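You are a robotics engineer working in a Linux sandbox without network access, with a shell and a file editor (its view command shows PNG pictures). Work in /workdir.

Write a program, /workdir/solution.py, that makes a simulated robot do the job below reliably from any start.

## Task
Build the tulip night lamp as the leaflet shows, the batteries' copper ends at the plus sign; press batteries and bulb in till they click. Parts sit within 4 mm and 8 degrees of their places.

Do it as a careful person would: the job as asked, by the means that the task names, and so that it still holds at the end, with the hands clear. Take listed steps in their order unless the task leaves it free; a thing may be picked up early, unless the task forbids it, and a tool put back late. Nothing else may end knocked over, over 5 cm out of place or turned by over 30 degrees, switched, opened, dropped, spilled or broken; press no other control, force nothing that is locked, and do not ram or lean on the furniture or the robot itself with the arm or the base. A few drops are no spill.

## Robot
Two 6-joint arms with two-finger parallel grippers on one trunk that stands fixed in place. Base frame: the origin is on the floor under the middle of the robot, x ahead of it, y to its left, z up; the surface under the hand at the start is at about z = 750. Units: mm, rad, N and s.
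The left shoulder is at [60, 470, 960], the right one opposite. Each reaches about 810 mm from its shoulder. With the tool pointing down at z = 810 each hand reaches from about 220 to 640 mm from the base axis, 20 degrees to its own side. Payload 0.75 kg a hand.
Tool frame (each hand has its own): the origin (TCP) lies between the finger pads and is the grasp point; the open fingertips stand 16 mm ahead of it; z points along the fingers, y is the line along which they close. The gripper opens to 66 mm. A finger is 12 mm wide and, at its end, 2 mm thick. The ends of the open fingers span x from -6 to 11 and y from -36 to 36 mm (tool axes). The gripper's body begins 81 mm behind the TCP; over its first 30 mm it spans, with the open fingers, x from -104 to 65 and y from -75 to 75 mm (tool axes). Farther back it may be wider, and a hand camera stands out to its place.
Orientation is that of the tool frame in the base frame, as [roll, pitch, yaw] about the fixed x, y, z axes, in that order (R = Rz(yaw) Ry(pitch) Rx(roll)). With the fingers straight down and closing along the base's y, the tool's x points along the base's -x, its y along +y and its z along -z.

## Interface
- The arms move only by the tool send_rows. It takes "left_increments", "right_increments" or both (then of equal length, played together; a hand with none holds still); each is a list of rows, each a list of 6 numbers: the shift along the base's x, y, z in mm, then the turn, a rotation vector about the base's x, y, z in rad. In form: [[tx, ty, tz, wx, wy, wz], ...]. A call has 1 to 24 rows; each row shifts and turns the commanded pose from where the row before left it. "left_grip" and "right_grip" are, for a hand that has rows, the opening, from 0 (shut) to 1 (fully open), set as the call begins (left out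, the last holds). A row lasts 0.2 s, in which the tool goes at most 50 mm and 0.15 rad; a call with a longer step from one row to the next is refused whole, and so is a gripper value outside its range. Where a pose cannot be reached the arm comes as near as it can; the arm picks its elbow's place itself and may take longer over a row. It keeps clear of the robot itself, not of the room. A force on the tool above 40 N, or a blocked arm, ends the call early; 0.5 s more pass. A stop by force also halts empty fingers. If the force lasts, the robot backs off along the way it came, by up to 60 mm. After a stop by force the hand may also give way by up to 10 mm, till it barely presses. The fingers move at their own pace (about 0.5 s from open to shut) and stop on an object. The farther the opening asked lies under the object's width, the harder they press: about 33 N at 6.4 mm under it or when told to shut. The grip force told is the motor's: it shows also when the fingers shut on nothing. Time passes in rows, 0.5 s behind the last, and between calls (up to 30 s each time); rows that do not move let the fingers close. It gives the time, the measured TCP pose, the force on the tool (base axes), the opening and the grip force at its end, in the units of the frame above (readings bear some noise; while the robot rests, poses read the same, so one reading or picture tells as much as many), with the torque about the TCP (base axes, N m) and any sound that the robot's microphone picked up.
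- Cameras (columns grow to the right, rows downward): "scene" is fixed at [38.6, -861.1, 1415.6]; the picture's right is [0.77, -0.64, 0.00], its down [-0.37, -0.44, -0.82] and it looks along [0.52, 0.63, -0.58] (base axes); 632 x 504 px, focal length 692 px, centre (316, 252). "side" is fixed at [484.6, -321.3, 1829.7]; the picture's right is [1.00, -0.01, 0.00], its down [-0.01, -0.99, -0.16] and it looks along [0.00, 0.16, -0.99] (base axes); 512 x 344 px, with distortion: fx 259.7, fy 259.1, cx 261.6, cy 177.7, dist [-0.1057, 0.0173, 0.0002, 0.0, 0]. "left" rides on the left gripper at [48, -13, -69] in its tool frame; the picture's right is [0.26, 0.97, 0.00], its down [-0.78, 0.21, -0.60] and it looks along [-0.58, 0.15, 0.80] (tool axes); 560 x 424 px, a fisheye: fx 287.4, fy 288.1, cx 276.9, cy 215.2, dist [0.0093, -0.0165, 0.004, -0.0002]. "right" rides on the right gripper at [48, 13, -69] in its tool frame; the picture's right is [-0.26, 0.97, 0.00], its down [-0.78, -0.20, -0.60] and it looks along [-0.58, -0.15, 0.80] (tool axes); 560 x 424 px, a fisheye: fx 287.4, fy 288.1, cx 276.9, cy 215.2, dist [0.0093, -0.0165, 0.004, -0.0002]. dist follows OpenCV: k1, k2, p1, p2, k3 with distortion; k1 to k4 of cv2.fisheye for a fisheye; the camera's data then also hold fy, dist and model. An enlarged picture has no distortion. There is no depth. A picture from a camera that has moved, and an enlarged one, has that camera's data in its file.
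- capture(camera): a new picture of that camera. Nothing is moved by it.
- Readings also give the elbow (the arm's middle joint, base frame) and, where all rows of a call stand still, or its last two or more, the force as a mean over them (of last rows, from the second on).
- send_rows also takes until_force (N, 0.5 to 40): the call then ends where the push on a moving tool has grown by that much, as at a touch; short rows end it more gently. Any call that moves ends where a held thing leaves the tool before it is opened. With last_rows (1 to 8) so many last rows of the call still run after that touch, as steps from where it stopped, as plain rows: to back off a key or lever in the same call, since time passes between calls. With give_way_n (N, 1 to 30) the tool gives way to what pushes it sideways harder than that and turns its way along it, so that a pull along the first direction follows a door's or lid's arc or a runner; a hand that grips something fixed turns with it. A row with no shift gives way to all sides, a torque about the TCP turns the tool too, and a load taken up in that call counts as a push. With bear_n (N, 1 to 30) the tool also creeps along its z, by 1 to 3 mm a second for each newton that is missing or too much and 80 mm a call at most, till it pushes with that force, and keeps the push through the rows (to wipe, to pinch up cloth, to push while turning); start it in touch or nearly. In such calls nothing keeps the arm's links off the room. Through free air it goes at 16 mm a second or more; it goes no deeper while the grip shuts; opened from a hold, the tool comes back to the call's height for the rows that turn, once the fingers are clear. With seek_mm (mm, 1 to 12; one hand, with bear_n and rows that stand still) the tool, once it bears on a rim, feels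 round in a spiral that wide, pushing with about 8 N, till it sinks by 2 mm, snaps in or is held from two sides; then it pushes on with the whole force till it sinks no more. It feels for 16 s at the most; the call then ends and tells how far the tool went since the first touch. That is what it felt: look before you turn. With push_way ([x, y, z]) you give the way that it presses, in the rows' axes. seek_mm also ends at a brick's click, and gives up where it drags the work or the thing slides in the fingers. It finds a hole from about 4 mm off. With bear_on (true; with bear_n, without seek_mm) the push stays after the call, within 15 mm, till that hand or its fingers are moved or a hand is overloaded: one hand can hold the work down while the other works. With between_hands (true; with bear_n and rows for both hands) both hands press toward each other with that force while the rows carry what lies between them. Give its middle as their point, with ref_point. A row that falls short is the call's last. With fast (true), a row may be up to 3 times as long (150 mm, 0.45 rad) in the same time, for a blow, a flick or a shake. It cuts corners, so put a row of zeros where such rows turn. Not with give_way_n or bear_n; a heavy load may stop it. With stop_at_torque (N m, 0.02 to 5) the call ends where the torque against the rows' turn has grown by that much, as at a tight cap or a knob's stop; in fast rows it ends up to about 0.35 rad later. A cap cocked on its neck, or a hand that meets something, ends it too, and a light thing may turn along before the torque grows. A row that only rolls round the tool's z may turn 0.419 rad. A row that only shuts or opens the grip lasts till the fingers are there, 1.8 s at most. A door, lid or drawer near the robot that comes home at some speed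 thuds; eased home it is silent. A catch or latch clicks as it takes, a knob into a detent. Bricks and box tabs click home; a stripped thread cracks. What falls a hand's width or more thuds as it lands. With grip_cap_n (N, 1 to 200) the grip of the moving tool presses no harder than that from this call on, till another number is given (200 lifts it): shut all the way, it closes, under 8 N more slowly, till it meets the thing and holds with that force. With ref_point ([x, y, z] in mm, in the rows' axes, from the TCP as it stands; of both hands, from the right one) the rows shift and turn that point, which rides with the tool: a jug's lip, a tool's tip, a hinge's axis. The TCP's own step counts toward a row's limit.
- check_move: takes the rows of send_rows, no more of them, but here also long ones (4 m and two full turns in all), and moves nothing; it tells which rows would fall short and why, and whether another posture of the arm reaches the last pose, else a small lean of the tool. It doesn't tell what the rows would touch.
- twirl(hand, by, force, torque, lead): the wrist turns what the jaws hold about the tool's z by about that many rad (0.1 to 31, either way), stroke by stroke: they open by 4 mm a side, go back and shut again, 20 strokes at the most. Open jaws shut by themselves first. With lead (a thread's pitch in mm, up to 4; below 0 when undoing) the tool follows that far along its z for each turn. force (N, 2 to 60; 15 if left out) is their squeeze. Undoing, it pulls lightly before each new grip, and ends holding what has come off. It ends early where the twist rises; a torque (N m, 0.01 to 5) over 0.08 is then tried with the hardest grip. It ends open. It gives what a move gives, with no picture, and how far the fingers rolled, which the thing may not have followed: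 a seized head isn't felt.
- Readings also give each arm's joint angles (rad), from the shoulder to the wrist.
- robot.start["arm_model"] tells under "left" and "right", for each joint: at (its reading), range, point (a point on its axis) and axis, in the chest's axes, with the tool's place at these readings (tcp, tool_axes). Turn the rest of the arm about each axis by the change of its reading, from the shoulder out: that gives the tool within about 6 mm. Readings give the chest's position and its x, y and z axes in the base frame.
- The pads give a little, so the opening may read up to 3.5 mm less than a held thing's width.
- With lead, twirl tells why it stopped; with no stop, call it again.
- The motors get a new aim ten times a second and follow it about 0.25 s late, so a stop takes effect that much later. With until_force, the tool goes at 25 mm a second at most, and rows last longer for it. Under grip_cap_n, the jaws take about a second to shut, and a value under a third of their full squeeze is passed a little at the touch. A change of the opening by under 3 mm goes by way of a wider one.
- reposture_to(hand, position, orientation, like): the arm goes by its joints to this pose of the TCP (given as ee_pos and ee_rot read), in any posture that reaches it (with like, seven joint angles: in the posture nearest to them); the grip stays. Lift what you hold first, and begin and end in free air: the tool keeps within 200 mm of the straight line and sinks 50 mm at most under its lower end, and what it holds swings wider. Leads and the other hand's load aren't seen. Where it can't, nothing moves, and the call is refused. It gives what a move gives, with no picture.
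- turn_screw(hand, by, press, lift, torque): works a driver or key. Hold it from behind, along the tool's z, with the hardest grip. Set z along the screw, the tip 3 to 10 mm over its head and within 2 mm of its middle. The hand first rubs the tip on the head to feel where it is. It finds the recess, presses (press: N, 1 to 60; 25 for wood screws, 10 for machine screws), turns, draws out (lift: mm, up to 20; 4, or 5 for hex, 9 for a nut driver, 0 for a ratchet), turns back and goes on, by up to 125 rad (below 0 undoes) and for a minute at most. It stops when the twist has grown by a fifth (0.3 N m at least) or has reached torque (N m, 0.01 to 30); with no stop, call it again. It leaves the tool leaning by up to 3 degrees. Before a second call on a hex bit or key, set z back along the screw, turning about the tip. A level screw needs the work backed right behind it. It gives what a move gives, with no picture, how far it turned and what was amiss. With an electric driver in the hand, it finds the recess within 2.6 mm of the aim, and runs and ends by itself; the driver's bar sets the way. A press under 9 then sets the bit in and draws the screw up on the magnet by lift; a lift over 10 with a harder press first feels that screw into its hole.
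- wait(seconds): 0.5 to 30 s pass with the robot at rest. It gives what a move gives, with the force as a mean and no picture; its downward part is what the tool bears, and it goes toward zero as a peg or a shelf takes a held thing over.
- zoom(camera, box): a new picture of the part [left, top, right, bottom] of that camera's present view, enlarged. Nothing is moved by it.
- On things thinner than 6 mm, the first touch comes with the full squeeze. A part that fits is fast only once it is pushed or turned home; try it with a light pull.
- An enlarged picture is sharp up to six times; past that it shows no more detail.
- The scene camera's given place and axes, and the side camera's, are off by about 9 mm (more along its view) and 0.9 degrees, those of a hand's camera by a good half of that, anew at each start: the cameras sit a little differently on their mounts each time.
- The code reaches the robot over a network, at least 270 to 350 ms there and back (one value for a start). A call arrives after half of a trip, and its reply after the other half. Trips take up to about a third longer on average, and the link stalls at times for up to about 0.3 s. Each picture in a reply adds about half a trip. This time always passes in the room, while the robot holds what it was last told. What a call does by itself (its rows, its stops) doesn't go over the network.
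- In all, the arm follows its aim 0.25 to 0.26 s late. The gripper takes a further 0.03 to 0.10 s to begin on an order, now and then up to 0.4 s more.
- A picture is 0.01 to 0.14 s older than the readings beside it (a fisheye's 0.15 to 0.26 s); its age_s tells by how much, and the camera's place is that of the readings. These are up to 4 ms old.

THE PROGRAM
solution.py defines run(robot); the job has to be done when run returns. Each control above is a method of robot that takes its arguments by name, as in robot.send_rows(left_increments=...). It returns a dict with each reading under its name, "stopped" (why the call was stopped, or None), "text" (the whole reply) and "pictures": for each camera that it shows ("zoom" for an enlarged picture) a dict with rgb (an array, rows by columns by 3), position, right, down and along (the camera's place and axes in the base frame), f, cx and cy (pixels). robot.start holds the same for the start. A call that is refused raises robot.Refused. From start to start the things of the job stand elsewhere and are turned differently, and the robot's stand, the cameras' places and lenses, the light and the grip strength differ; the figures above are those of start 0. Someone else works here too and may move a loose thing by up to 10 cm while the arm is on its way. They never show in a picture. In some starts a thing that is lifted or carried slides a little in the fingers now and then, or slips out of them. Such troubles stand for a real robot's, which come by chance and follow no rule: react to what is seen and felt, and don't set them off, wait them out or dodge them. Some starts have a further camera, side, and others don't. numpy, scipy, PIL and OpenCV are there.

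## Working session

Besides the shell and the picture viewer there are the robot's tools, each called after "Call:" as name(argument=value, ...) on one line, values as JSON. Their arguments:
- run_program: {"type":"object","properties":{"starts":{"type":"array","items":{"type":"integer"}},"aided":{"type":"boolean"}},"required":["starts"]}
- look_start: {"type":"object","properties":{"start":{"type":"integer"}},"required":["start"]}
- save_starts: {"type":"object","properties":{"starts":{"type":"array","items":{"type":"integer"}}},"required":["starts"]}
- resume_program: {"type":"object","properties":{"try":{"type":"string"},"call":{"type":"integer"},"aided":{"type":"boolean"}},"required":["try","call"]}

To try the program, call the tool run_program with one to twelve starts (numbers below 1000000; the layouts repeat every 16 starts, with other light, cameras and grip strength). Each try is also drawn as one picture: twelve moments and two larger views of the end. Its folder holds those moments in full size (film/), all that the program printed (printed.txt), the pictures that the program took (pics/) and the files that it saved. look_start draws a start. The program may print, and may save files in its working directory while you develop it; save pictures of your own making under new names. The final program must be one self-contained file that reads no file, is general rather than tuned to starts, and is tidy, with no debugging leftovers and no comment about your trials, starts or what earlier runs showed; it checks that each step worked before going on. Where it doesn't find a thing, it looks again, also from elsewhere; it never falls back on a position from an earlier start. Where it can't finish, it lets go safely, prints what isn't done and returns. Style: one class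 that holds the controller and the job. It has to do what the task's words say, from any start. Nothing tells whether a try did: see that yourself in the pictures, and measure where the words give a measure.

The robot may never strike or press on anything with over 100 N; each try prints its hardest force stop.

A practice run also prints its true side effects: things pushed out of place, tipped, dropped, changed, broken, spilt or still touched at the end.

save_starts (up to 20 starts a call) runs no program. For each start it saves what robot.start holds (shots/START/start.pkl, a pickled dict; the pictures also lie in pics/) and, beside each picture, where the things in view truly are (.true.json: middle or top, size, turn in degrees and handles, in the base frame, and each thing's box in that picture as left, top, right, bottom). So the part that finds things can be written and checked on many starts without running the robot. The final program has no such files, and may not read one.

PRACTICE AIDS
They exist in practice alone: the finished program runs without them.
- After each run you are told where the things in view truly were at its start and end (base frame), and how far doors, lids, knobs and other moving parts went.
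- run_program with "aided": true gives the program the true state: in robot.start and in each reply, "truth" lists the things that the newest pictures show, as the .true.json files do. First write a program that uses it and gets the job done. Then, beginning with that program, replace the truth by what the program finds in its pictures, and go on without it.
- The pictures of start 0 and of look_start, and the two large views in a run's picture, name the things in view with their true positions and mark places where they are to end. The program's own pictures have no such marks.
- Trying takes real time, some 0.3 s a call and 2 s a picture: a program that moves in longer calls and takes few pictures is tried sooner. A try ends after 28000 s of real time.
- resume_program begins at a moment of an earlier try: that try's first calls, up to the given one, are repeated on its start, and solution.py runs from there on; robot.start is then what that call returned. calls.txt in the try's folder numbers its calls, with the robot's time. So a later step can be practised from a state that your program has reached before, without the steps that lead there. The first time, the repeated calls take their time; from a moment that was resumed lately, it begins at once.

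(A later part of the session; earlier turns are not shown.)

```bash
cd /workdir && sed -n 331,775p src/f_job.py; cat src/g_run.py
```

```text
            self.adjust()
        thing.T = thing.mark.T

    def sensitivity(self, arm, q, T):
        """How a sighting of a landmark at T changes with each of the arm's errors and with the landmark's place."""
        sighting = Record(arm=arm, q=q, seen=inv(self.camera(arm, q, arm.error)) @ T, weight=np.diag([2.] * 3 + [200.] * 3))
        return np.array([self.mismatch(sighting, arm.error + d * ERROR_SPREADS * 1e-3, T) * 1e3 for d in np.eye(15)[:12]]
                        + [sighting.weight[i] * size for i, size in ((0, 100), (1, 100), (5, 1))]).T

    def landmark(self, arm, kind):
        """Finds a large thing before the arm is calibrated."""
        for view in self.survey([arm]):
            result = self.detect(view, kind)
            if result:
                thing = new_thing(kind, result.T)
                thing.mark = Record(T=result.T)
                self.note_sighting(thing, result)
                return thing
        raise RuntimeError(f'the {kind} was not found')

    def calibrate(self, arm, thing, count):
        """Looks at a landmark from the postures that tell most about the arm's errors."""
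        for _ in range(count + 7):
            rates = [self.sensitivity(arm, s.q, s.mark.T) for s in self.sightings if s.arm is arm]
            doubt = np.linalg.inv(np.eye(15) + sum(J.T @ J for J in rates))
            options = [v for v in self.vantages(arm, thing.T[:3, 3], 230, 450, .5)
                       if thing.T[0, 3] + v.ray[0] * 90 / v.ray[2] > 270]
            for v in options:
                J = self.sensitivity(arm, v.q - arm.error[:6], thing.T)
                v.spread = J @ doubt @ J.T
                v.worth = np.linalg.slogdet(np.eye(6) + v.spread)[1] - .6 * abs(v.q - self.joints(arm)).max()
            if not options:
                return
            best = max(options, key=lambda v: v.worth)
            fresh = not any(s.arm is arm and s.mark is thing.mark for s in self.sightings)
            error = np.clip(np.sqrt(np.trace(best.spread[:3, :3])), 25 if fresh else 8, 45)
            self.travel(arm, best.T)
            view, spreads = self.look_at(arm, [thing], error), [error] * 3 + [error / 200] * 3
            result = recognise(view, thing.shape, [thing.T], error, [], spreads)
            self.trace('fit', 'cal', thing, result)
            if result.share < SURE:
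                result = self.detect(self.look(arm), thing.kind)
            if result:
                self.note_sighting(thing, result)
            if sum(s.arm is arm and s.mark is thing.mark for s in self.sightings) >= count:
                return

    # ------------------------------------------------------------ finding things

    def take_stock(self):
        """Calibrates both arms and finds everything on the table."""
        right, left = self.arms
        self.foot = self.landmark(right, 'foot')
        self.calibrate(right, self.foot, 6)
        self.board = self.landmark(left, 'board')
        self.calibrate(left, self.board, 4)
        self.calibrate(left, self.foot, 2)
        self.board.T = self.board.mark.T
        leaflet, scores = new_thing('leaflet', LEAFLET_PLACES[0]), 0
        self.lamp = [self.foot]
        self.things += [self.foot, self.board, leaflet] + [new_thing('tulip', self.board.T @ pose(p=p)) for p in RACK]
        for view in self.survey([left, right]):
            scores += likeness(coarser(view, leaflet.T[:3, 3], 4), leaflet.shape, LEAFLET_PLACES, 10)
            leaflet.T = LEAFLET_PLACES[np.argmax(scores)]
            for kind in STOCK:
                while kind in self.missing() and (result := self.detect(view, kind)):
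                    self.things.append(new_thing(kind, result.T))
            if not self.missing():
                break
        else:
            raise RuntimeError('not found: ' + ', '.join(self.missing()))
        self.things = [thing for thing in self.things if thing.kind != 'unseen']
        self.floor = TABLE + 12
        self.find(self.foot)

    def of_kind(self, kind):
        return [thing for thing in self.things if thing.kind == kind]

    def missing(self):
        return [kind for kind, count in STOCK.items() if len(self.of_kind(kind)) < count]

    def put(self, thing, T):
        """Notes a thing's pose, with the least turn that its symmetry allows; the parts of the lamp keep together."""
        T = max(T @ np.array(spins(thing.shape.turns)), key=lambda P: (P * thing.T)[:3, :3].sum())
        change = T @ inv(thing.T)
        for part in self.lamp if self.built(thing) else [thing]:
            part.T = change @ part.T

    def built(self, thing):
        return any(thing is part for part in self.lamp)

    def track(self, view, thing, error):
        """Refines the pose of a thing that is about where it was; tells whether it is, or None if out of view."""
        spreads = ON_TABLE if self.built(thing) else LOOSE
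        result = fit([view] + thing.views, thing.shape, thing.T, error, spreads, self.hiding(thing))
        self.trace('fit', 'track', thing, result)
        if result.share > FAIR:
            self.put(thing, result.T)
        return bool(result.share > FAIR) if result.count > 25 else None

    def face(self, thing):
        """Brings a free camera close over a thing, with a clear line of sight from a new side."""
        point, options = middle_of(thing), []
        near, steep = 110 + thing.shape.radius, {'foot': .97, 'tulip': .7}.get(thing.kind, .85)
        for arm in self.arms:
            for v in self.vantages(arm, point, near, near + 90) if arm.load is None else []:
                line = point - v.ray * np.linspace(thing.shape.radius, v.reach, 16)[:, None]
                hidden = room(np.c_[line, np.linspace(.6 * thing.shape.radius, 5, 16)], self.besides(thing), 0).min() < 0
                stale = sum(5 * max(0, .9 - angle(v.ray, point - view.T[:3, 3])) + (view.arm is not arm)
                            for view in thing.views)
                effort = .3 * v.cost + .4 * abs(v.q - self.joints(arm)).max() + arm.parked + (arm.name == 'left')
                options.append((effort + 6 * abs(v.ray[2] + steep) + 4 * hidden + stale + v.reach / 100, arm, v))
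        if not options:
            raise RuntimeError(f'the {thing.kind} is out of sight')
        _, arm, best = min(options, key=lambda option: option[0])
        self.park(arm.other)
        self.travel(arm, best.T, gap=OPEN)
        return arm

    def find(self, thing):
        """Makes sure where a thing is, a slim one from two sides, and searches the table if it is not there."""
        for attempt in range(6):
            thing.views = []
            view = self.look_at(self.face(thing), [thing], 20)
            result = recognise(view, thing.shape, [thing.T], 12, self.hiding(thing), LOOSE)
            self.trace('fit', 'find', thing, result)
            if result.share > SURE - .04 * attempt:
                self.put(thing, result.T)
                if np.ptp(thing.shape.hull[:, 0]) > 50:
                    return
                thing.views = [view]
                view = self.look_at(self.face(thing), [thing], 14)
                if self.track(view, thing, 8):
                    return thing.views.append(view)
            result = self.detect(self.look(view.arm), thing.kind, thing)
            if attempt and not result:
                free = [arm for arm in self.arms if arm.load is None]
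                result = next(filter(None, (self.detect(view, thing.kind, thing) for view in self.survey(free))), None)
            if result:
                self.put(thing, result.T)
        raise RuntimeError(f'the {thing.kind} was lost')

    def find_lamp(self):
        """Finds the foot anew, and then what lies on top: the deck, whose holes tell the heading, or the dome."""
        self.find(self.foot)
        for part in [part for part in self.lamp if part.kind in ('deck', 'dome')][-1:]:
            self.find(part)

    # ------------------------------------------------------------ planning a move

    def ease(self, thing, T, height, skew=0.):
        """For each arm and hold: its cost with the part at T and height mm above, the tool's pose and the opening.

        With a skew, the fingers come down askew around a lying part and turn it as they close.
        """
        ways, things = HANDLING[thing.kind].holds, self.besides(thing)
        if thing.shape.turns == ROUND:
            T = pose(frame(T[:3, 2], Z + .01 * X), T[:3, 3])
        poses = T @ pose(rot(X * skew), ways[0].point) @ pose(p=-ways[0].point) @ np.array(spins(thing.shape.turns))
        tools = (poses @ np.array([hold.T for hold in ways])[:, None]).reshape(-1, 4, 4)
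        gaps = [min(OPEN, hold.gap + 32 * abs(np.tan(skew))) for hold in ways]
        found = []
        for arm in self.arms:
            costs = strain(arm.shoulder, tools) + strain(arm.shoulder, shifted(tools, Z * height)) + 8 * abs(skew)
            costs[(tools[:, 2, 2] > .05) | (abs(tools[:, 2, 1]) > .45)] = np.inf
            usable = np.flatnonzero(costs < np.inf)
            if len(usable):
                own = np.array([gripper(arm.name, round(gap)) for gap in gaps])[usable // len(poses)]
                balls = arm_balls(arm.shoulder, tools[usable], own)
                sizes = balls[..., 3]
                costs[usable] += 3 * np.maximum(0, .2 * sizes - room(balls, things, enough=10)).max(1)
                costs[usable] += 4 * np.max([np.maximum(0, 1 - room(balls + (0, 0, lift, 0), things) / (3 + .6 * sizes))
                                             for lift in (4, 35)], (0, 2)) ** 2
            for hold, gap, row, options in zip(ways, gaps, costs.reshape(len(ways), -1), tools.reshape(len(ways), -1, 4, 4)):
                cost = row.min() + sum(plan.arm is arm and plan.hold is hold for plan in thing.failures)
                found.append(Record(arm=arm, hold=hold, gap=gap, cost=cost, tool=options[row.argmin()]))
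        return found

    def free_spots(self, thing):
        """Yields a few spots, of the table or the board, where a part has room and both arms reach it."""
        edge = min(apply(large.T, large.shape.hull)[:, 0].min() for large in (self.foot, self.board))
        size = max(34, thing.shape.radius)
        spots = np.array(list(product(np.arange(edge + size - 9, 560, 15), range(-300, 301, 15), [TABLE])))
        spots[:, 2] += 8 * (abs(apply(inv(self.board.T), spots)[:, :2]) < np.array([110, 75]) - thing.shape.radius).all(1)
        around = spots[:, None] + np.array([turn[:3, 0] * size * k / 3 for turn in spins(12) for k in (1, 2, 3)]) + 3 * Z
        free = room(np.dstack([around, np.zeros(around.shape[:2])]), self.besides(thing), 0, 3).min(1) > 2
        tall = room(np.c_[spots + 95 * Z, np.zeros(len(spots))], self.besides(thing), 0, 110)
        far = np.max([np.linalg.norm(spots[:, :2] - shoulder[:2], axis=1) for shoulder in SHOULDERS.values()], 0)
        merit = .7 * tall - np.maximum(far, 560) - 1000 * ~free
        for _ in range(4):
            spot = spots[merit.argmax()]
            yield spot
            merit[np.linalg.norm(spots - spot, axis=1) < 60] = -np.inf
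            if not free[merit.argmax()]:
                return

    def stopovers(self, thing):
        """Poses in which a part could rest on the free spots."""
        rest = thing.shape.rests[-1][0]
        rest = grounded(thing.shape, np.eye(4) if rest[2, 2] > .9 else rest)
        return [shifted(turn @ rest, spot) for spot in self.free_spots(thing) for turn in spins(6)]

    def choose(self, thing, goal, taking=None):
        """How to move a part next: straight to its goal, or first to a stopover if that is much easier.

        Ways of taking it that are given are good for the move to a stopover only.
        """
        style = HANDLING[thing.kind]

        def plan(taking, placing, final, extra=0.):
            a, b = min(zip(taking, placing), key=lambda pair: pair[0].cost + pair[1].cost + pair[0].hold.cost)
            return Record(arm=a.arm, hold=a.hold, gap=a.gap, cost=a.cost + b.cost + a.hold.cost + extra, final=final,
                          grasp=inv(thing.T) @ a.tool, goal=b.tool @ inv(a.hold.T))

        here, placing = self.ease(thing, thing.T, style.reach_in + 25), self.ease(thing, goal, style.hover)
        best, taking = plan(here, placing, True), taking or here
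        if best.cost < 6:
            return best
        if min(way.cost for way in taking) > 5 and thing.shape.turns == ROUND and abs(thing.T[2, 2]) < .5:
            askew = [self.ease(thing, thing.T, style.reach_in + 25, skew) for skew in (-1, -.7, -.35, .35, .7, 1)]
            taking = [min(ways, key=lambda way: way.cost) for ways in zip(taking, *askew)]
        least = min(way.cost for way in taking) + min(way.cost + way.hold.cost for way in placing) + 3
        for via in self.stopovers(thing):
            if best.cost < least + 2:
                break
            there = self.ease(thing, via, style.hover)
            best = min(best, plan(taking, there, False, plan(there, placing, True).cost + 3), key=lambda p: p.cost)
        return best

    # ------------------------------------------------------------ handling a part

    def pick(self, thing, plan):
        """Takes hold of a part and lifts it; tells whether it is in the hand."""
        arm, hold, style = plan.arm, plan.hold, HANDLING[thing.kind]
        before, pads = thing.T, apply(inv(hold.T), hold.point)
        self.park(arm.other)
        self.fly_in(arm, shifted(thing.T @ plan.grasp, Z * style.reach_in), 30, plan.gap)
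        if not self.track(self.look_at(arm, [thing], 10), thing, 4):
            return False
        shift, turn = misplacement(thing.shape, thing.T, before)
        goal = thing.T @ plan.grasp
        if shift > 10 or turn > 10:
            return False
        if self.glide(arm, shifted(goal, Z * style.reach_in), pads, 1.) and self.sink(arm, goal, pads, 10) < 3:
            thing.views = []
            self.send(arm, np.zeros((6, 6)), hold.width - style.pinch, grip_cap_n=style.squeeze)
            if -3 < hold.width - arm.gap < style.give:
                held = inv(self.tool(arm)) @ goal @ inv(hold.T)
                arm.load, arm.held = thing, shifted(held, -Y * apply(held, hold.point)[1])
                self.rise(arm, 45)
                return arm.load is thing
            self.send(arm, np.zeros((4, 6)), plan.gap)
        thing.failures.append(plan)
        self.rise(arm, 40)
        return False

    def lose(self, arm):
        """Notes that the part has left the hand; it is taken to be on the table below."""
        thing, arm.load = arm.load, None
        thing.T = self.tool(arm) @ arm.held
        thing.T = shifted(grounded(thing.shape, thing.T), np.r_[middle_of(thing)[:2], TABLE])
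        self.trace('lost', thing.kind, thing.T[:3, 3])

    def measure(self, arm, hold, view):
        """Measures the part in the hand; tells whether it was recognised.

        If its outline fits badly, it is sought as if it had slid or swung between the fingers.
        """
        thing, shape = arm.load, arm.load.shape
        others = self.hiding(thing)
        if HANDLING[thing.kind].soft:
            shape = squashed(shape, arm.held[1, :3], np.clip(arm.gap / hold.width, .4, 1))
        pinch, across = apply(thing.T, hold.point), self.tool(arm)[:3, 1]
        pivot = pose(frame(arm.held[2, :3] - thing.T[2, :3], arm.held[0, :3]), hold.point)
        results = [fit([view], shape, thing.T, 4, IN_HAND, others, pivot)]
        if results[0].share < .85:
            starts = [shifted(swung(thing.T, pinch, across * a), Z * z) for a in (-.06, .06) for z in (-6, 0, 6)]
            results += [fit([view], shape, T, 5, IN_HAND, others, pivot) for T in starts]
        if max(result.share for result in results) < SURE:
            starts = search(view, shape, [swung(thing.T, pinch, across * a) for a in np.arange(-8, 9) * .08], 9, 3)
            results += [fit([view], shape, T, 4, LOOSE, others, pivot) for T in starts]
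        result = max(results, key=lambda r: r.share + r.even + .14 * (r is results[0]))
        self.trace('fit', 'held' if result is results[0] else 'slid', thing, result)
        if result.share > .5:
            arm.held, thing.T = inv(self.tool(arm)) @ result.T, result.T
        return result.share > .5

    def aim(self, arm, hold, anchor, error):
        """Looks at the part in the hand and at the anchor below it; tells whether both are where they should be.

        An anchor that is out of view is trusted, and one that is gone is sought with the free hand.
        """
        if arm.load is None:
            return False
        self.hiding()
        view = self.look_at(arm, [arm.load] + [anchor] * bool(anchor), 8)
        if anchor is None or self.track(view, anchor, error) is not False:
            return self.measure(arm, hold, view)
        self.rise(arm, HANDLING[arm.load.kind].hover)
        self.find_lamp()
        self.park(arm.other)
        return False

    def press(self, arm, point, most):
        """Presses down at a point that rides with the tool, harder and harder until it clicks."""
        J = jacobian(arm.shoulder, self.joints(arm), apply(self.tool(arm), point))
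        row = jacobian(arm.shoulder, self.joints(arm)) @ (J.T @ np.r_[-2.5 * Z, 0, 0, 0] / STIFFNESS)
        for _ in range(0, most, 5):
            if self.clicked or self.send(arm, [row, row, np.zeros(6)]):
                break

    def place(self, thing, plan, anchor):
        """Carries the part in the hand to its goal and lets go; tells whether it got there, else lays it down."""
        arm, hold, style = plan.arm, plan.hold, HANDLING[thing.kind]
        seat = inv(anchor.T) @ plan.goal if anchor else plan.goal
        lead = np.zeros(3) if anchor else thing.shape.middle
        within = style.within if anchor else 3

        def goal(height):
            return shifted((anchor.T @ seat if anchor else seat) @ inv(arm.held), Z * height)

        def lined_up():
            self.fly_in(arm, goal(style.entry), style.hover - style.entry)
            if not self.aim(arm, hold, anchor, 5):
                return False
            if anchor and not (self.glide(arm, goal(style.entry + 7), apply(arm.held, lead), 3)
                               and self.aim(arm, hold, anchor, 2.5)):
                return False
            return self.glide(arm, goal(style.entry), apply(arm.held, lead), within)

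        for _ in range(4):
            if lined_up():
                left = self.sink(arm, goal(-2), apply(arm.held, lead), 6) - 2
                self.trace('sunk', left)
                if anchor and left < style.entry - 5:
                    self.press(arm, apply(arm.held, lead), style.push)
                self.relax(arm)
                known = self.clicked or self.aim(arm, hold, anchor, 2.5)
                shift, turn = misplacement(thing.shape, self.tool(arm) @ arm.held, goal(0) @ arm.held)
                self.trace('seated', known, shift, turn, self.clicked)
                if self.clicked or known and shift < (1.5 if anchor and style.push else 3 + within) and turn < 10:
                    self.let_go(arm, thing, hold.gap)
                    return True
                self.rise(arm, max(0, goal(style.hover)[2, 3] - self.tool(arm)[2, 3]))
            if arm.load is None:
                return False
        thing.failures.append(plan)
        self.set_down(arm)
        return False

    def let_go(self, arm, thing, gap):
        arm.load, thing.T = None, self.tool(arm) @ arm.held
        self.send(arm, np.zeros((4, 6)), gap)
        self.rise(arm, HANDLING[thing.kind].reach_in + 25)

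    def set_down(self, arm):
        """Lays the part in the hand on a free spot, the way it rests there if the hold allows that, and lets go."""
        thing, now = arm.load, grounded(arm.load.shape, self.tool(arm) @ arm.held)
        resting = [via @ turn for via in self.stopovers(thing) for turn in spins(thing.shape.turns)]
        as_is = [shifted(turn @ now, spot) for spot in self.free_spots(thing) for turn in spins(6)]
        tools = np.array(resting + as_is) @ inv(arm.held)
        gaps = room(arm_balls(arm.shoulder, tools, gripper(arm.name, round(arm.gap) + 10)), self.besides()).min(1)
        costs = strain(arm.shoulder, tools) - np.minimum(gaps, 2) + 9 * (abs(tools[:, 2, 1]) > .45)
        costs[len(resting):] += 6
        goal, lead = tools[costs.argmin()], apply(arm.held, thing.shape.middle)
        self.fly_in(arm, shifted(goal, 12 * Z), 40)
        self.sink(arm, shifted(goal, -12 * Z), lead, 5)
        self.relax(arm)
        self.let_go(arm, thing, min(OPEN, arm.gap + 24))

    def install(self, thing, anchor, seat):
        """Brings a part to its seat, given in the anchor's frame, and checks that it sits there."""
        for _ in range(8):
            self.find(thing)
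            if self.sits(thing, anchor.T @ seat):
                thing.views = []
                return self.lamp.append(thing)
            plan = self.choose(thing, anchor.T @ seat)
            self.trace('plan', thing, plan)
            if plan.cost == np.inf:
                raise RuntimeError(f'the {thing.kind} is out of reach')
            if self.pick(thing, plan) and self.place(thing, plan, anchor if plan.final else None) and plan.final:
                thing.T = anchor.T @ seat
                view = self.look_at(plan.arm, [thing, anchor], 8)
                seen = self.track(view, anchor, 3) is not False and self.track(view, thing, 4)
                self.trace('checked', seen, *misplacement(thing.shape, thing.T, anchor.T @ seat))
                if self.clicked or seen and self.sits(thing, anchor.T @ seat):
                    thing.T = anchor.T @ seat if self.clicked else thing.T
                    return self.lamp.append(thing)
        raise RuntimeError(f'the {thing.kind} is not in its place')

    def sits(self, thing, seat):
        shift, turn = misplacement(thing.shape, thing.T, seat)
        return shift < (2 if HANDLING[thing.kind].push else 4) and turn < 7

    def make_room(self, thing, goal, coming):
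        """Moves a part elsewhere if it could hardly be taken once a thing that is yet to come stands there."""
        for _ in range(3):
            taking = self.ease(thing, thing.T, HANDLING[thing.kind].reach_in + 25)
            self.things.append(coming)
            later = self.ease(thing, thing.T, HANDLING[thing.kind].reach_in + 25)
            cramped = min(way.cost for way in later) > min(way.cost for way in taking) + 3
            plan = cramped and self.choose(thing, goal, taking)
            self.things.pop()
            if not plan or plan.final:
                return
            if thing.views and self.pick(thing, plan) and self.place(thing, plan, None):
                return
            self.find(thing)

    # ------------------------------------------------------------ the leaflet's steps

    def loose(self, kind):
        """The part of a kind that is farthest from the foot and not yet in the lamp."""
        parts = [thing for thing in self.of_kind(kind) if not self.built(thing)]
        return max(parts, key=lambda thing: np.linalg.norm(middle_of(thing) - middle_of(self.foot)))

    def build(self):
        self.take_stock()
        for y in (-21, 21):
            self.install(self.loose('battery'), self.foot, pose(frame(X, Z), (0, y, 19.2)))
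        deck, dome, ring = (self.loose(kind) for kind in ('deck', 'dome', 'ring'))
        self.install(deck, self.foot, pose(p=Z * 30))
        self.foot.kind, self.foot.shape = 'lamp', SHAPES['lamp']
        self.install(self.loose('bulb'), deck, pose(p=Z * 10))
        for hole in sorted(DECK_HOLES, key=lambda hole: -np.linalg.norm(apply(deck.T, hole) - SHOULDERS['right'])):
            self.install(self.loose('tulip'), deck, pose(p=hole + Z * 6))
        coming = new_thing('dome', self.foot.T @ pose(p=Z * 34.7))
        self.make_room(ring, coming.T @ pose(p=Z * 143), coming)
        self.install(dome, self.foot, pose(p=Z * 34.7))
        dome.T = pose(frame(dome.T[:3, 2], self.foot.T[:3, 0]), dome.T[:3, 3])
        self.install(ring, dome, pose(p=Z * 143))

    def retire(self):
        """Sets down whatever is still held, and takes the hands away."""
        for arm in self.arms:
            if arm.load:
                self.set_down(arm)
            self.park(arm)

    def undone(self):
        return [kind for kind, count in STOCK.items() if sum(part.kind == kind for part in self.lamp) < count]

    def trace(self, *what):
        pass

def run(robot):
    builder = LampBuilder(robot)
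    try:
        builder.build()
    except (RuntimeError, robot.Refused) as trouble:
        print(f'Stopped: {trouble}. Not in the lamp: {", ".join(builder.undone())}.')
    builder.retire()
```

```bash
cd /workdir && cat trace.py dev.py build.py ed.py; ls runs | tail -30
```

```text
import pickle, time, traceback
np.set_printoptions(precision=1,suppress=True,linewidth=200,legacy='1.25')
KIND={'wooden lamp foot':'foot','green moss deck':'deck','pink chenille tulip':'tulip','clear dome':'dome','pink bow ring':'ring','teal battery':'battery','plug-in bulb':'bulb','tulip board':'board'}
LOG=open('log.txt','w'); MAXFINDS=7; MAXSURVEY=26
DEG=np.array([1,1,1,57.3,57.3,57.3])
class Spy:
    def __init__(s,robot): s.r=robot; s.start=robot.start; s.Refused=robot.Refused; s.n=0; s.truth=robot.start.get('truth',[]); s.clock=0
    def __getattr__(s,k):
        def call(**a):
            r=getattr(s.r,k)(**a); s.n+=1; s.clock=r.get('clock',s.clock)
            if r.get('pictures') and 'truth' in r: s.truth=r['truth']
            return r
        return call
def drawn(r,i=0,size=360):
    v,e=r.scaled[i],r.edges[i]; k=max(1,int(900/v.tone.shape[0]))
    im=cv2.resize((255*(np.clip(v.tone,0,255)/255)**.8).astype(np.uint8),None,fx=k,fy=k,interpolation=cv2.INTER_CUBIC)
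    if e is None: return cv2.resize(im,(size,size))
    uv=pixels_of(v,apply(shifted(r.T,r.slips[i]),e.points))
    c=((uv.min(0)+uv.max(0))/2*k); q=max(np.ptp(uv,axis=0).max()*k*.7,30); z=size/2/q
    im=cv2.warpAffine(im,np.array([[z,0,size/2-c[0]*z],[0,z,size/2-c[1]*z]]),(size,size),flags=cv2.INTER_LINEAR)
    for p,g in zip(uv,e.good): cv2.circle(im,tuple(int(round(x)) for x in (((p+.5)*k-.5)-c)*z+size/2),1,(0,255,255) if g else (255,0,0),-1)
    return im
Base=LampBuilder
class Dev(Base):
    def __init__(s,robot):
        s.spy=Spy(robot); global RESUME; RESUME=None
        if robot.start['clock']>1:
            import glob
            q=np.r_[joints_read('right',robot.start),joints_read('left',robot.start)]
            c=[(np.abs(np.concatenate([a['q'] for a in pickle.load(open(f,'rb'))['arms']])-q).max(),-int(f.split('/')[3][:3]),f) for f in glob.glob('/workdir/runs/*/state_*.pkl') if int(f.split('/')[3][:3])>=15]
            RESUME=min(c,key=lambda x:(round(x[0],3),x[1]))[2]; print(RESUME,min(c)[0],file=LOG)
        if RESUME: s.spy.start=dict(robot.start,pictures=pickle.load(open('/workdir/shots/0/start.pkl','rb'))['pictures'])
        s.views=[]; s.k=0; Base.__init__(s,s.spy); Dev.me=s
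    def say(s,*a): print('[%d %.0fs]'%(s.spy.n,s.spy.clock),*a,flush=True,file=LOG)
    def versus(s,kind,T):
        c=apply(T,SHAPES[kind].middle); t=[t for t in s.spy.truth if KIND.get(t['name'])==kind.replace('lamp','foot')]
        if not t: return ''
        t=min(t,key=lambda t:np.linalg.norm(t['centre']-c)); return 'vs %s'%(c-t['centre'])
    def save(s,tag,r):
        s.k+=1; im=drawn(r); cv2.putText(im,'%d %s %.2f'%(s.spy.n,tag,r.share),(4,14),0,.5,(255,255,0)); cv2.imwrite('f%03d_%03d_%s.jpg'%(s.spy.n,s.k,tag.replace(' ','_')),im[...,::-1])
    def trace(s,tag,*a):
        if tag=='send':
            arm,rows=a; r=s.reply; rest=r['text']
            snd=[l for l in rest.split('\n') if 'heard' in l.lower()]
            if r['stopped'] or snd: s.say('  !',arm.name,str(r['stopped'])[:90],r.get('heard'),'F',np.array(r[arm.name+'_force']))
            if getattr(s,'loud',0): s.say('    mv',arm.name[0],np.sum(rows,0)*DEG,'->',s.tool(arm)[:3,3],'F',np.array(r[arm.name+'_force']),'gap %.1f'%arm.gap)
        elif tag=='look':
            v=a[0]; s.views.append(dict(n=s.spy.n,hand=v.arm.name,q=v.q,T=v.T,gap=v.arm.gap,error=v.arm.error,truth=s.spy.truth,things=[(t.kind,t.T) for t in s.things],held=[(a.name,a.held) for a in s.arms if a.load]))
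        elif tag=='fit':
            why,t,r=a; s.say('fit',why,t.kind,'%.2f'%r.share,'moved',step_between(t.T,r.T)*DEG,s.versus(t.kind,r.T)); s.save(why+' '+t.kind,r)
        elif tag=='landmark': s.say(tag,a[0],[('%.2f'%r.share,r.T[:3,3]) for r,v in a[1]])
        elif tag=='candidates':
            s.say(tag,a[0],[('%.2f'%r.share,apply(r.T,SHAPES[a[0]].middle)) for r in a[1]])
            for r in a[1][:STOCK.get(a[0],1)+1]: s.save('cand '+a[0],r)
        elif tag=='plan':
            t,p=a; s.say('plan',t.kind,t.T[:3,3],p.arm.name,'cost %.1f'%p.cost,'final' if p.final else 'via %s'%p.goal[:3,3],'lean %.0f'%np.degrees(np.arctan2(-p.hold.T[2,0],-p.hold.T[2,2])),'gap %.0f'%p.gap)
        else: s.say(tag,*[round(float(x),2) if isinstance(x,(float,np.floating)) else x for x in a])
    def take_stock(s):
        if RESUME: return s.restore()
        Base.take_stock(s)
        for a in s.arms: s.say(a.name,a.error*([57.3]*6+[1]*3+[57.3]*3+[1]*3))
        s.say('things',' '.join('%s%s'%(t.kind,t.T[:3,3].round()) for t in s.things)); s.say('cpu',time.process_time())
    def pick(s,*a):
        s.loud=1; r=Base.pick(s,*a); s.loud=0; s.say('picked',r); return r
    def place(s,*a):
        s.loud=1; r=Base.place(s,*a); s.loud=0; s.say('placed',r); return r
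    def install(s,t,*a):
        done=[d for d in getattr(s,'done',[]) if d.kind==t.kind]
        if done:
            s.done=[d for d in s.done if d is not done[0]]; s.lamp.append(done[0]); return
        s.dump(); s.finds=0; s.say('=== install',t.kind)
        return Base.install(s,t,*a)
    def find(s,t):
        s.finds=getattr(s,'finds',0)+1
        if s.finds>MAXFINDS: raise Exception('dev abort')
        return Base.find(s,t)
    def survey(s,arms):
        for v in Base.survey(s,arms):
            s.surveys=getattr(s,'surveys',0)+1
            if s.surveys>MAXSURVEY: raise Exception('dev abort')
            yield v
    def dump(s):
        pickle.dump(dict(arms=[{k:v for k,v in vars(a).items() if k not in('other','load')} for a in s.arms],rng=s.random,things=[(t.kind,t.T,([i for i,p in enumerate(s.lamp) if t is p]+[0])[0]) for t in s.things]),open('state_%03d.pkl'%s.spy.n,'wb'))
    def restore(s):
        st=pickle.load(open(RESUME,'rb')); s.spy.n=int(RESUME[-7:-4]); s.random=st['rng']
        for a,d in zip(s.arms,st['arms']): vars(a).update(d)
        s.read(s.spy.start); s.things=[new_thing(k,T) for k,T,_ in st['things']]; s.foot=(s.of_kind('foot')+s.of_kind('lamp'))[0]; s.board=s.of_kind('board')[0]; s.lamp=[s.foot]; s.floor=TABLE+12
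        s.foot.kind,s.foot.shape='foot',SHAPES['foot']
        s.done=[t for i,t in sorted(((x[2],t) for x,t in zip(st['things'],s.things) if x[2]),key=lambda p:p[0])]
LampBuilder=Dev
plain=run
def run(robot):
    try: plain(robot)
    except Exception: print(traceback.format_exc()[-60:]); traceback.print_exc(file=LOG)
    Dev.me.say('end cpu',time.process_time()); pickle.dump(Dev.me.views,open('views.pkl','wb'))
import build, pickle, numpy as np, cv2, time, sys
from PIL import Image
S=build.load(); globals().update({k:v for k,v in S.__dict__.items() if not k.startswith('__')})
np.set_printoptions(precision=2,suppress=True,linewidth=200,legacy='1.25')
def mkview(p,mask=None,T=None):
    m=np.zeros(p['rgb'].shape[:2],np.float32) if mask is None else mask.astype(np.float32)
    return Record(lens=lens_of(p),T=camera_of(p) if T is None else T,tone=cv2.GaussianBlur(p['rgb'].astype(np.float32),(0,0),.6),mask=m,rgb=p['rgb'])
def draw(v,edges,T=None,k=1,crop=None):
    im=cv2.resize((255*(np.clip(v.tone,0,255)/255)**.8).astype(np.uint8),None,fx=k,fy=k,interpolation=cv2.INTER_CUBIC)
    if edges is None: return im
    uv=pixels_of(v,apply(T,edges.points))
    for p,g in zip(uv,edges.good): cv2.circle(im,tuple(int(round(x)) for x in (p+.5)*k-.5),1,(0,255,255) if g else (255,0,0),-1)
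    if crop:
        c=((uv.min(0)+uv.max(0))/2*k); r=max(np.ptp(uv,axis=0).max()*k*.6,30)
        im=cv2.warpAffine(im,np.array([[crop/2/r,0,crop/2-c[0]*crop/2/r],[0,crop/2/r,crop/2-c[1]*crop/2/r]]),(crop,crop),flags=cv2.INTER_AREA)
    return im
def sheet(ims,cols,name='pics/m.png'):
    h=max(i.shape[0] for i in ims); w=max(i.shape[1] for i in ims); M=np.zeros(((len(ims)+cols-1)//cols*h,cols*w,3),np.uint8)
    for k,i in enumerate(ims): M[k//cols*h:k//cols*h+i.shape[0],k%cols*w:k%cols*w+i.shape[1]]=i
    Image.fromarray(M).save(name)
def tune(make,par,free,cases,spreads,rounds=3,reaches=(3,2,2),minshare=.6):
    """cases: list of [views,T]; refines parameters of make(**par)"""
    from scipy.spatial import cKDTree
    for it in range(rounds):
        shape=make(**par); alts=[make(**{**par,k:par[k]+.02}) for k in free]; H=np.eye(len(free))*.5; b=np.zeros(len(free)); sh=[]
        for c in cases:
            f=fit(c[0],shape,c[1],reaches,spreads); c[1]=f.T; sh.append(f.share)
            Hc=np.zeros((6+len(free),)*2); bc=np.zeros(6+len(free)); Hc[:6,:6]=np.diag(1/np.array(spreads,float)**2)
            for v,e,s in zip(c[0],f.edges,f.shares):
                if e is None or s<minshare: continue
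                r,J=misfit(v,e,f.T); eye=apply(inv(f.T),v.T[:3,3]); cols=[]
                for a in alts:
                    P=outline(a,eye)[0]; d,i=cKDTree(P).query(e.points); cols.append(((P[i]-e.points)*J[:,:3]).sum(1)/.02*(d<.1))
                J=np.c_[J,np.array(cols).T]; w=np.minimum(3*e.worth,1)/(1+r**2)**2; Hc+=J.T@(J*w[:,None]); bc+=J.T@(w*r)
            g=Hc[6:,:6]@np.linalg.inv(Hc[:6,:6]); H+=Hc[6:,6:]-g@Hc[:6,6:]; b+=bc[6:]-g@bc[:6]
        x=np.linalg.solve(H,b)
        for k,d in zip(free,x): par[k]=round(par[k]+float(np.clip(d,-1,1)),2)
        print('share %.2f'%np.mean(sh),{k:par[k] for k in free})
    return par

import json,glob
def loadpic(f):
    p=json.load(open(f[:-4]+'.json')); p['rgb']=np.array(Image.open(f).convert('RGB')); return p
class Fake:
    def __init__(s,start): s.start=start
def builder(start):
    return LampBuilder(Fake(pickle.load(open(f'shots/{start}/start.pkl','rb'))))
def review(b,hand,p):
    arm=b.arms[hand]; arm.q=inverse(hand,camera_of(p)@inv(arm.mount))
    class R:
        def zoom(s,**k): return dict(pictures=dict(zoom=p))
        def capture(s,**k): return dict(pictures={hand:p})
    b.robot=R(); return b.look(hand) if 'model' in p else b.look(hand,np.zeros(3),10)
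def show(v,shape,T,k=1,crop=None,others=()):
    f=fit([v],shape,T,FINEST,[1e-3]*3+[1e-5]*3,others=others); return draw(v,f.edges[0],T,k,crop)
def rect(v,T,xr,yr,k=10,grid=5):
    xs=np.arange(xr[0],xr[1],1/k); ys=np.arange(yr[1],yr[0],-1/k)
    uv=pixels_of(v,apply(T,np.stack(np.broadcast_arrays(xs[None],ys[:,None],0.),-1))).astype(np.float32)
    im=(255*(np.clip(cv2.remap(v.tone,uv[...,0],uv[...,1],cv2.INTER_CUBIC),0,255)/255.)**.8).astype(np.uint8)
    for x in range(int(np.ceil(xr[0]/grid))*grid,int(xr[1]),grid):
        for y in range(int(np.ceil(yr[0]/grid))*grid,int(yr[1]),grid):
            cv2.drawMarker(im,(int(round((x-xr[0])*k)),int(round((yr[1]-y)*k))),(0,255,255) if x%(2*grid)==0 and y%(2*grid)==0 else (0,100,255),cv2.MARKER_CROSS,5,1)
        if x%(2*grid)==0: cv2.putText(im,str(x),(int((x-xr[0])*k)-6,10),0,0.4,(255,255,0))
    for y in range(int(np.ceil(yr[0]/2/grid))*2*grid,int(yr[1]),2*grid): cv2.putText(im,str(y),(0,int((yr[1]-y)*k)+3),0,0.4,(255,255,0))
    return im
def side(v,T):
    a=T[:3,2]; n=v.T[:3,3]-T[:3,3]; n=unit(n-a*(n@a)); return pose(np.stack([np.cross(a,n),a,n],1),T[:3,3])
def drawfit(r,i,size=400):
    v,e=r.scaled[i],r.edges[i]
    return draw(v,e,shifted(r.T,r.slips[i]),max(1,int(900/v.tone.shape[0])),size) if e is not None else np.zeros((size,size,3),np.uint8)
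def tune(make,par,free,cases,spreads,rounds=3,error=1.5,play=.7):
    from scipy.spatial import cKDTree
    for it in range(rounds):
        shape=make(**par); alts=[make(**{**par,k:par[k]+.02}) for k in free]; n=len(free); H=np.eye(n)*2.; b=np.zeros(n); sh=[]
        for c in cases:
            f=fit(c[0],shape,c[1],error,spreads,play=play); c[1]=f.T; sh+=f.shares; m=len(c[0])
            Hc=np.zeros((n+6+3*m,)*2); bc=np.zeros(n+6+3*m); Hc[n:n+6,n:n+6]=np.diag(1/np.array(spreads,float)**2); Hc[n+6:,n+6:]=np.eye(3*m)/play**2*10
            for i,(v,e) in enumerate(zip(f.scaled,f.edges)):
                if e is None or f.shares[i]<.3: continue
                T=shifted(f.T,f.slips[i]); r,J=misfit(v,e,T); eye=apply(inv(T),v.T[:3,3]); A=np.zeros((len(r),n+6+3*m))
                for j,a in enumerate(alts):
                    P=outline(a,eye)[0]; d,k=cKDTree(P).query(e.points); A[:,j]=((P[k]-e.points)*J[:,:3]).sum(1)/.02*(d<.1)
                A[:,n:n+6]=J; A[:,n+6+3*i:n+9+3*i]=J[:,:3]; bc[n+6+3*i:n+9+3*i]-=f.T[:3,:3].T@f.slips[i]/play**2*10
                w=np.minimum(3*e.worth,1)/(1+(r/2.5)**2)**2; Hc+=A.T@(A*w[:,None]); bc+=A.T@(w*r)
            g=Hc[:n,n:]@np.linalg.inv(Hc[n:,n:]); H+=Hc[:n,:n]-g@Hc[n:,:n]; b+=bc[:n]-g@bc[n:]
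        for k,d in zip(free,np.linalg.solve(H,b)): par[k]=round(par[k]+float(np.clip(d,-1,1)),2)
    print(np.round(sh,2),{k:par[k] for k in free})
    return par

def runview(run,n,S=None):
    """the view of look call n in a traced run"""
    V=pickle.load(open(f'runs/{run}/views.pkl','rb')); i=[k for k,v in enumerate(V) if v['n']==n][0]; r=V[i]
    f=[f for f in sorted(glob.glob(f'runs/{run}/pics/*.png')) if '/000_' not in f][i-len(V)]; p=loadpic(f); p0=loadpic(sorted(glob.glob(f'runs/*_start{run.split("start")[1]}/pics/000_{r["hand"]}.png'))[-1])
    v=Record(lens=lens_of(p),T=r['T'],tints={},tone=cv2.GaussianBlur(p['rgb']*colour_gains(p0['rgb']),(0,0),.6),rec=r,arm=sys.intern(r['hand']),q=r['q'],rgb=p['rgb'],whole='model' in p)
    tool=forward(SHOULDERS[r['hand']]+r['error'][12:],r['q']+r['error'][:6]); v.tool=tool
    m=finger_mask(lens_of(p0),inv(tool)@v.T,r['gap'],p0['rgb'].shape[:2])
    if not v.whole:
        grid=np.stack(np.meshgrid(np.arange(560),np.arange(560)),-1); m=sample(m,project(lens_of(p0),rays_of(v,grid)@v.T[:3,:3]),1.)
    v.mask=m; return v
import glob,sys
def source(skip=()):
    return '\n'.join(open(f).read().rstrip('\n')+'\n' for f in sorted(glob.glob('/workdir/src/*.py')) if not any(s in f for s in skip))
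def load():
    import types
    m=types.ModuleType('S'); src=source(); open('/workdir/pics/S.py','w').write(src); exec(compile(src,'/workdir/pics/S.py','exec'),m.__dict__); return m
if __name__=='__main__':
    src=source()
    if len(sys.argv)>1: src+='\n\n'+'\n'.join(open(f).read() for f in sys.argv[1:])
    open('/workdir/solution.py','w').write(src)
import re
def rep(f,a,b,n=1):
    f='/workdir/src/'+f if '/' not in f and f[1]=='_' else f
    s=open(f).read(); assert s.count(a)>=1,('missing',a[:60]); assert n!=1 or s.count(a)==1,('many',a[:60]); open(f,'w').write(s.replace(a,b))
def fn(f,name,new):
    """replace a def (any indent) by new text ('' deletes)"""
    f='/workdir/src/'+f if '/' not in f and f[1]=='_' else f
    L=open(f).read().split('\n'); i=[k for k,l in enumerate(L) if re.match(r'\s*def %s\('%name,l)]; assert len(i)==1,(name,i); i=i[0]
    ind=len(L[i])-len(L[i].lstrip()); j=i+1
    while j<len(L) and (not L[j].strip() or len(L[j])-len(L[j].lstrip())>ind): j+=1
    if new.strip():
        while not L[j-1].strip(): j-=1
        L[i:j]=new.strip('\n').split('\n')
    else: L[i:j]=[]
    open(f,'w').write('\n'.join(L))
010_start4
011_start4
012_start11
013_start11
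014_start11
014_start12
014_start2
015_start11
015_start12
015_start2
015_start4
015_start5
015_start7
016_start11
017_start11
018_start11
019_start11
020_start11
021_start16
021_start17
021_start19
021_start20
021_start21
021_start22
021_start24
021_start25
021_start26
021_start29
021_start30
021_start31
```

```bash
cd /workdir && for s in 16 21 22; do echo "######## $s"; grep -v ' mv ' runs/021_start$s/log.txt | awk '/=== install dome/{f=1} f' | cut -c1-170 | head -60; done
```

```text
######## 16
[439 1091s] === install dome
[442 1100s] fit find dome 0.96 moved [ 1.9 -0.2 -1.   0.2  0.2 -0. ] vs [-2.6 -0.  -0.2]
[442 1100s] plan dome [ 482.5 -574.2  757.8] right cost 0.5 final lean 32 gap 36
[444 1106s] fit track dome 0.95 moved [-0.2 -0.   0.  -0.   0.1  0. ] vs [-2.7 -0.  -0.1]
[451 1119s] picked True
[454 1129s] fit track lamp 0.79 moved [ 0.9  0.1  0.3 -0.   0.   0. ] vs [-4.   0.3  0.2]
[454 1129s] fit held dome 0.88 moved [ 0.6  0.4 -0.2  0.1 -0.3 -0. ] vs [-3.6 -0.1  0.8]
[457 1134s] fit track lamp 0.81 moved [0.3 0.3 0.1 0.  0.  0. ] vs [-3.7  0.6  0.3]
[457 1134s] fit held dome 0.89 moved [ 0.1  0.   0.   0.  -0.1 -0. ] vs [-3.3  0.3  0.4]
[462 1142s] sunk 0.39
[464 1144s] fit track lamp 0.49 moved [-0.1  0.2 -0.3 -0.   0.  -0. ] vs [-3.8  0.9 -0. ]
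[468 1159s] fit find lamp 0.92 moved [-1.2  2.2  0.7 -0.   0.5 -3.7] vs [-4.8  2.8  1.1]
[479 1188s] end cpu 293.766206741
######## 21
[386 953s] === install dome
[388 962s] fit find dome 0.96 moved [ 0.6 -0.2 -0.7 -0.  -0.1 -0. ] vs [-4.3 -5.4 -1.1]
[388 962s] plan dome [ 444.3 -572.4  756.7] right cost 0.0 final lean 22 gap 36
[391 972s] fit track dome 0.94 moved [-0.3  0.1  0.2  0.1  0.3 -0. ] vs [-4.2 -5.4 -1. ]
[398 985s] picked True
[401 995s] fit track lamp 0.49 moved [-0.7 -1.5 -1.1 -0.  -0.  -0. ] vs [ 0.9 -7.9 -2.3]
[406 1012s] fit find lamp 0.79 moved [ 2.1 -3.4  0.1  0.3 -0.3  0. ] vs [  3.5 -10.   -1. ]
[408 1016s] fit find deck 0.33 moved [ 6.3 -7.  -6.4  3.7 -1.5  1.8] vs [ 10.2 -16.7  -6.4]
[411 1020s] fit find deck 0.39 moved [ 5.2 -8.2 -8.3  2.1 -0.6 -3.8] vs [  9.2 -17.5  -8.2]
[413 1020s] fit detect deck 0.57 moved [-10.5  13.6  24.2   0.1  -0.8  77.4] vs [ 3.4 -9.7 -1.8]
[416 1028s] fit detect deck 0.57 moved [ 1.6 16.4 15.7 -0.4  0.2 78.1] vs [  9.4 -16.7 -10.3]
[417 1028s] fit detect deck 0.04 moved [ -2.5  10.3 -19.6  -0.   -0.4  -0.9] vs [ 30.2 514.6 -45.6]
[420 1034s] fit detect deck 0.58 moved [-4.7 20.2 15.5 -0.4  0.9 77.4] vs [  9.4 -18.8 -10.5]
[433 1056s] fit detect deck 0.38 moved [ -1.6 -13.1  13.7  -1.6   0.5  -0.4] vs [ 12.5 -26.6 -12.3]
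[438 1066s] fit detect deck 0.50 moved [-2.2  2.2 16.9 -0.1 -2.   0.5] vs [ 11.4 -22.8  -9.1]
[439 1066s] fit detect deck 0.04 moved [ -3.9   8.2 -11.3  -0.9   0.3   0.7] vs [ 28.9 508.5 -37.3]
[442 1073s] fit detect deck 0.05 moved [-8.4 12.5  9.9  0.3 -0.7  0.5] vs [ 24.2 515.6 -16.1]
[446 1083s] fit find deck 0.30 moved [ 2.6 -5.4 -5.   3.3 -0.8  1.6] vs [  6.6 -15.   -5. ]
[448 1083s] fit detect deck 0.46 moved [-9.1 17.4 22.2  0.7 -1.5 -0.3] vs [  4.6 -12.9  -3.8]
[451 1091s] fit detect deck 0.28 moved [ 3.7 16.6 16.7 -0.8  0.4 66.9] vs [ 11.5 -20.7  -9.3]
[452 1091s] fit detect deck 0.03 moved [ -2.4  11.3 -18.5   0.3  -0.3  -0.3] vs [ 30.3 511.3 -44.5]
[455 1097s] fit detect deck 0.45 moved [-1.4 19.3 12.4 -1.4  0.1 77.6] vs [ 12.4 -22.  -13.6]
Traceback (most recent call last):
  File "solution.py", line 1739, in run
    try: plain(robot)
         ~~~~~^^^^^^^
  File "solution.py", line 1641, in run
    builder.build()
    ~~~~~~~~~~~~~^^
  File "solution.py", line 1620, in build
    self.install(dome, self.foot, pose(p=Z * 34.7))
    ~~~~~~~~~~~~^^^^^^^^^^^^^^^^^^^^^^^^^^^^^^^^^^^
  File "solution.py", line 1718, in install
    return Base.install(s,t,*a)
           ~~~~~~~~~~~~^^^^^^^^
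  File "solution.py", line 1572, in install
    if self.pick(thing, plan) and self.place(thing, plan, anchor if plan.final else None) and plan.final:
                                  ~~~~~~~~~~^^^^^^^^^^^^^^^^^^^^^^^^^^^^^^^^^^^^^^^^^^^^^
  File "solution.py", line 1712, in place
    s.loud=1; r=Base.place(s,*a); s.loud=0; s.say('placed',r); return r
                ~~~~~~~~~~^^^^^^
  File "solution.py", line 1522, in place
    if lined_up():
       ~~~~~~~~^^
  File "solution.py", line 1514, in lined_up
    if not self.aim(arm, hold, anchor, 5):
           ~~~~~~~~^^^^^^^^^^^^^^^^^^^^^^
  File "solution.py", line 1490, in aim
    self.find_lamp()
    ~~~~~~~~~~~~~~^^
  File "solution.py", line 1337, in find_lamp
    self.find(part)
    ~~~~~~~~~^^^^^^
  File "solution.py", line 1722, in find
    return Base.find(s,t)
           ~~~~~~~~~^^^^^
  File "solution.py", line 1328, in find
    result = next(filter(None, (self.detect(view, thing.kind, thing) for view in self.survey(free))), None)
  File "solution.py", line 1328, in <genexpr>
    result = next(filter(None, (self.detect(view, thing.kind, thing) for view in self.survey(free))), None)
######## 22
[389 950s] === install dome
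[391 957s] fit find dome 0.97 moved [ 0.5 -0.4  0.2  0.  -0.   0.3] vs [-8.1 -3.7 -0.7]
[391 957s] plan dome [ 388.8 -519.5  757.3] right cost 0.6 final lean 32 gap 36
[393 962s] fit track dome 0.92 moved [ 0.6  0.2 -0.6 -0.1  0.1 -0.2] vs [-7.3 -3.4 -1.2]
[400 976s] picked True
[403 985s] fit track lamp 0.30 moved [ 0.1  1.3 -0.  -0.  -0.  -0. ] vs [-7.  -3.3 -0.8]
[407 1000s] fit find lamp 0.95 moved [-0.4  2.8  1.4 -0.1  0.5 -4.6] vs [-7.2 -1.8  0.7]
[409 1004s] fit find deck 0.81 moved [ 0.8 -3.1 -1.4  0.  -0.6 -0.4] vs [-6.8 -3.8  0.3]
[413 1018s] fit track lamp 0.53 moved [-0.2  2.   0.2 -0.   0.  -0. ] vs [-6.6 -2.8 -0.6]
[417 1033s] fit find lamp 0.94 moved [-0.7  3.6  1.6 -0.   0.6  3.9] vs [-6.9 -1.3  0.9]
[419 1037s] fit find deck 0.74 moved [ 1.7 -3.9 -1.6  0.5  0.1 -0.2] vs [-5.4 -4.2  0.3]
[423 1051s] fit track lamp 0.23 moved [-1.1  1.2 -0.4 -0.  -0.  -0. ] vs [-6.3 -4.9 -2. ]
[423 1051s] fit slid dome 0.81 moved [-35.6 -20.6   4.7  -7.6  13.2   0. ] vs [-6.3 -3.2 -0. ]
[437 1086s] fit track lamp 0.00 moved [ 0.  0.  0. -0.  0.  0.] vs [-6.2 -6.1 -0.7]
[437 1086s] fit slid dome 0.74 moved [-32.3 -20.4   8.6  -7.   11.    0.9] vs [-5.4 -4.3 -1.1]
[474 1162s] placed False
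[476 1169s] fit find dome 0.25 moved [-15.8  -5.7  -8.4  -0.7  -0.9  -0. ] vs [-17.1   4.7   6.3]
[478 1169s] fit detect dome 0.96 moved [  4.5   9.4  -7.   -2.7  -3.9 -75. ] vs [-6.2 -3.4  0. ]
[480 1178s] fit find dome 0.96 moved [-0.3  0.7  0.2  0.   0.1 -0. ] vs [-6.4 -2.8  0.3]
[480 1178s] plan dome [ 389.7 -239.4  750.3] right cost 0.8 final lean 22 gap 36
[482 1186s] fit track dome 0.89 moved [-0.9 -0.5 -0.9 -0.1  0.2 -0. ] vs [-7.  -3.1 -0.6]
[489 1199s] picked True
[492 1207s] fit track lamp 0.76 moved [-0.3  2.6  1.  -0.  -0.   0. ] vs [-7.5 -3.5  0.3]
[492 1207s] fit held dome 0.88 moved [13.6  7.9  0.6  2.9 -5.   0.2] vs [-7.  -3.3  0. ]
[497 1217s] fit track lamp 0.77 moved [-0.2  0.   1.8 -0.  -0.   0. ] vs [-7.8 -3.5  2. ]
[497 1217s] fit held dome 0.90 moved [ 0.3  0.1  0.1  0.1 -0.1 -0. ] vs [-7.5 -4.1  0.3]
[511 1244s] sunk -0.8
[513 1246s] fit track lamp 0.54 moved [ 1.5  1.  -0.5 -0.   0.   0. ] vs [-6.2 -2.5  1.3]
[517 1258s] fit find lamp 0.92 moved [-3.1  5.9  1.8 -0.3 -0.4  1.9] vs [-11.    2.5   3.5]
Traceback (most recent call last):
  File "solution.py", line 1739, in run
    try: plain(robot)
         ~~~~~^^^^^^^
  File "solution.py", line 1641, in run
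    builder.build()
    ~~~~~~~~~~~~~^^
  File "solution.py", line 1620, in build
    self.install(dome, self.foot, pose(p=Z * 34.7))
    ~~~~~~~~~~~~^^^^^^^^^^^^^^^^^^^^^^^^^^^^^^^^^^^
  File "solution.py", line 1718, in install
    return Base.install(s,t,*a)
           ~~~~~~~~~~~~^^^^^^^^
  File "solution.py", line 1572, in install
    if self.pick(thing, plan) and self.place(thing, plan, anchor if plan.final else None) and plan.final:
                                  ~~~~~~~~~~^^^^^^^^^^^^^^^^^^^^^^^^^^^^^^^^^^^^^^^^^^^^^
  File "solution.py", line 1712, in place
    s.loud=1; r=Base.place(s,*a); s.loud=0; s.say('placed',r); return r
                ~~~~~~~~~~^^^^^^
  File "solution.py", line 1528, in place
    known = self.clicked or self.aim(arm, hold, anchor, 2.5)
                            ~~~~~~~~^^^^^^^^^^^^^^^^^^^^^^^^
  File "solution.py", line 1490, in aim
    self.find_lamp()
    ~~~~~~~~~~~~~~^^
  File "solution.py", line 1337, in find_lamp
    self.find(part)
    ~~~~~~~~~^^^^^^
  File "solution.py", line 1721, in find
    if s.finds>MAXFINDS: raise Exception('dev abort')
                         ^^^^^^^^^^^^^^^^^^^^^^^^^^^^
```

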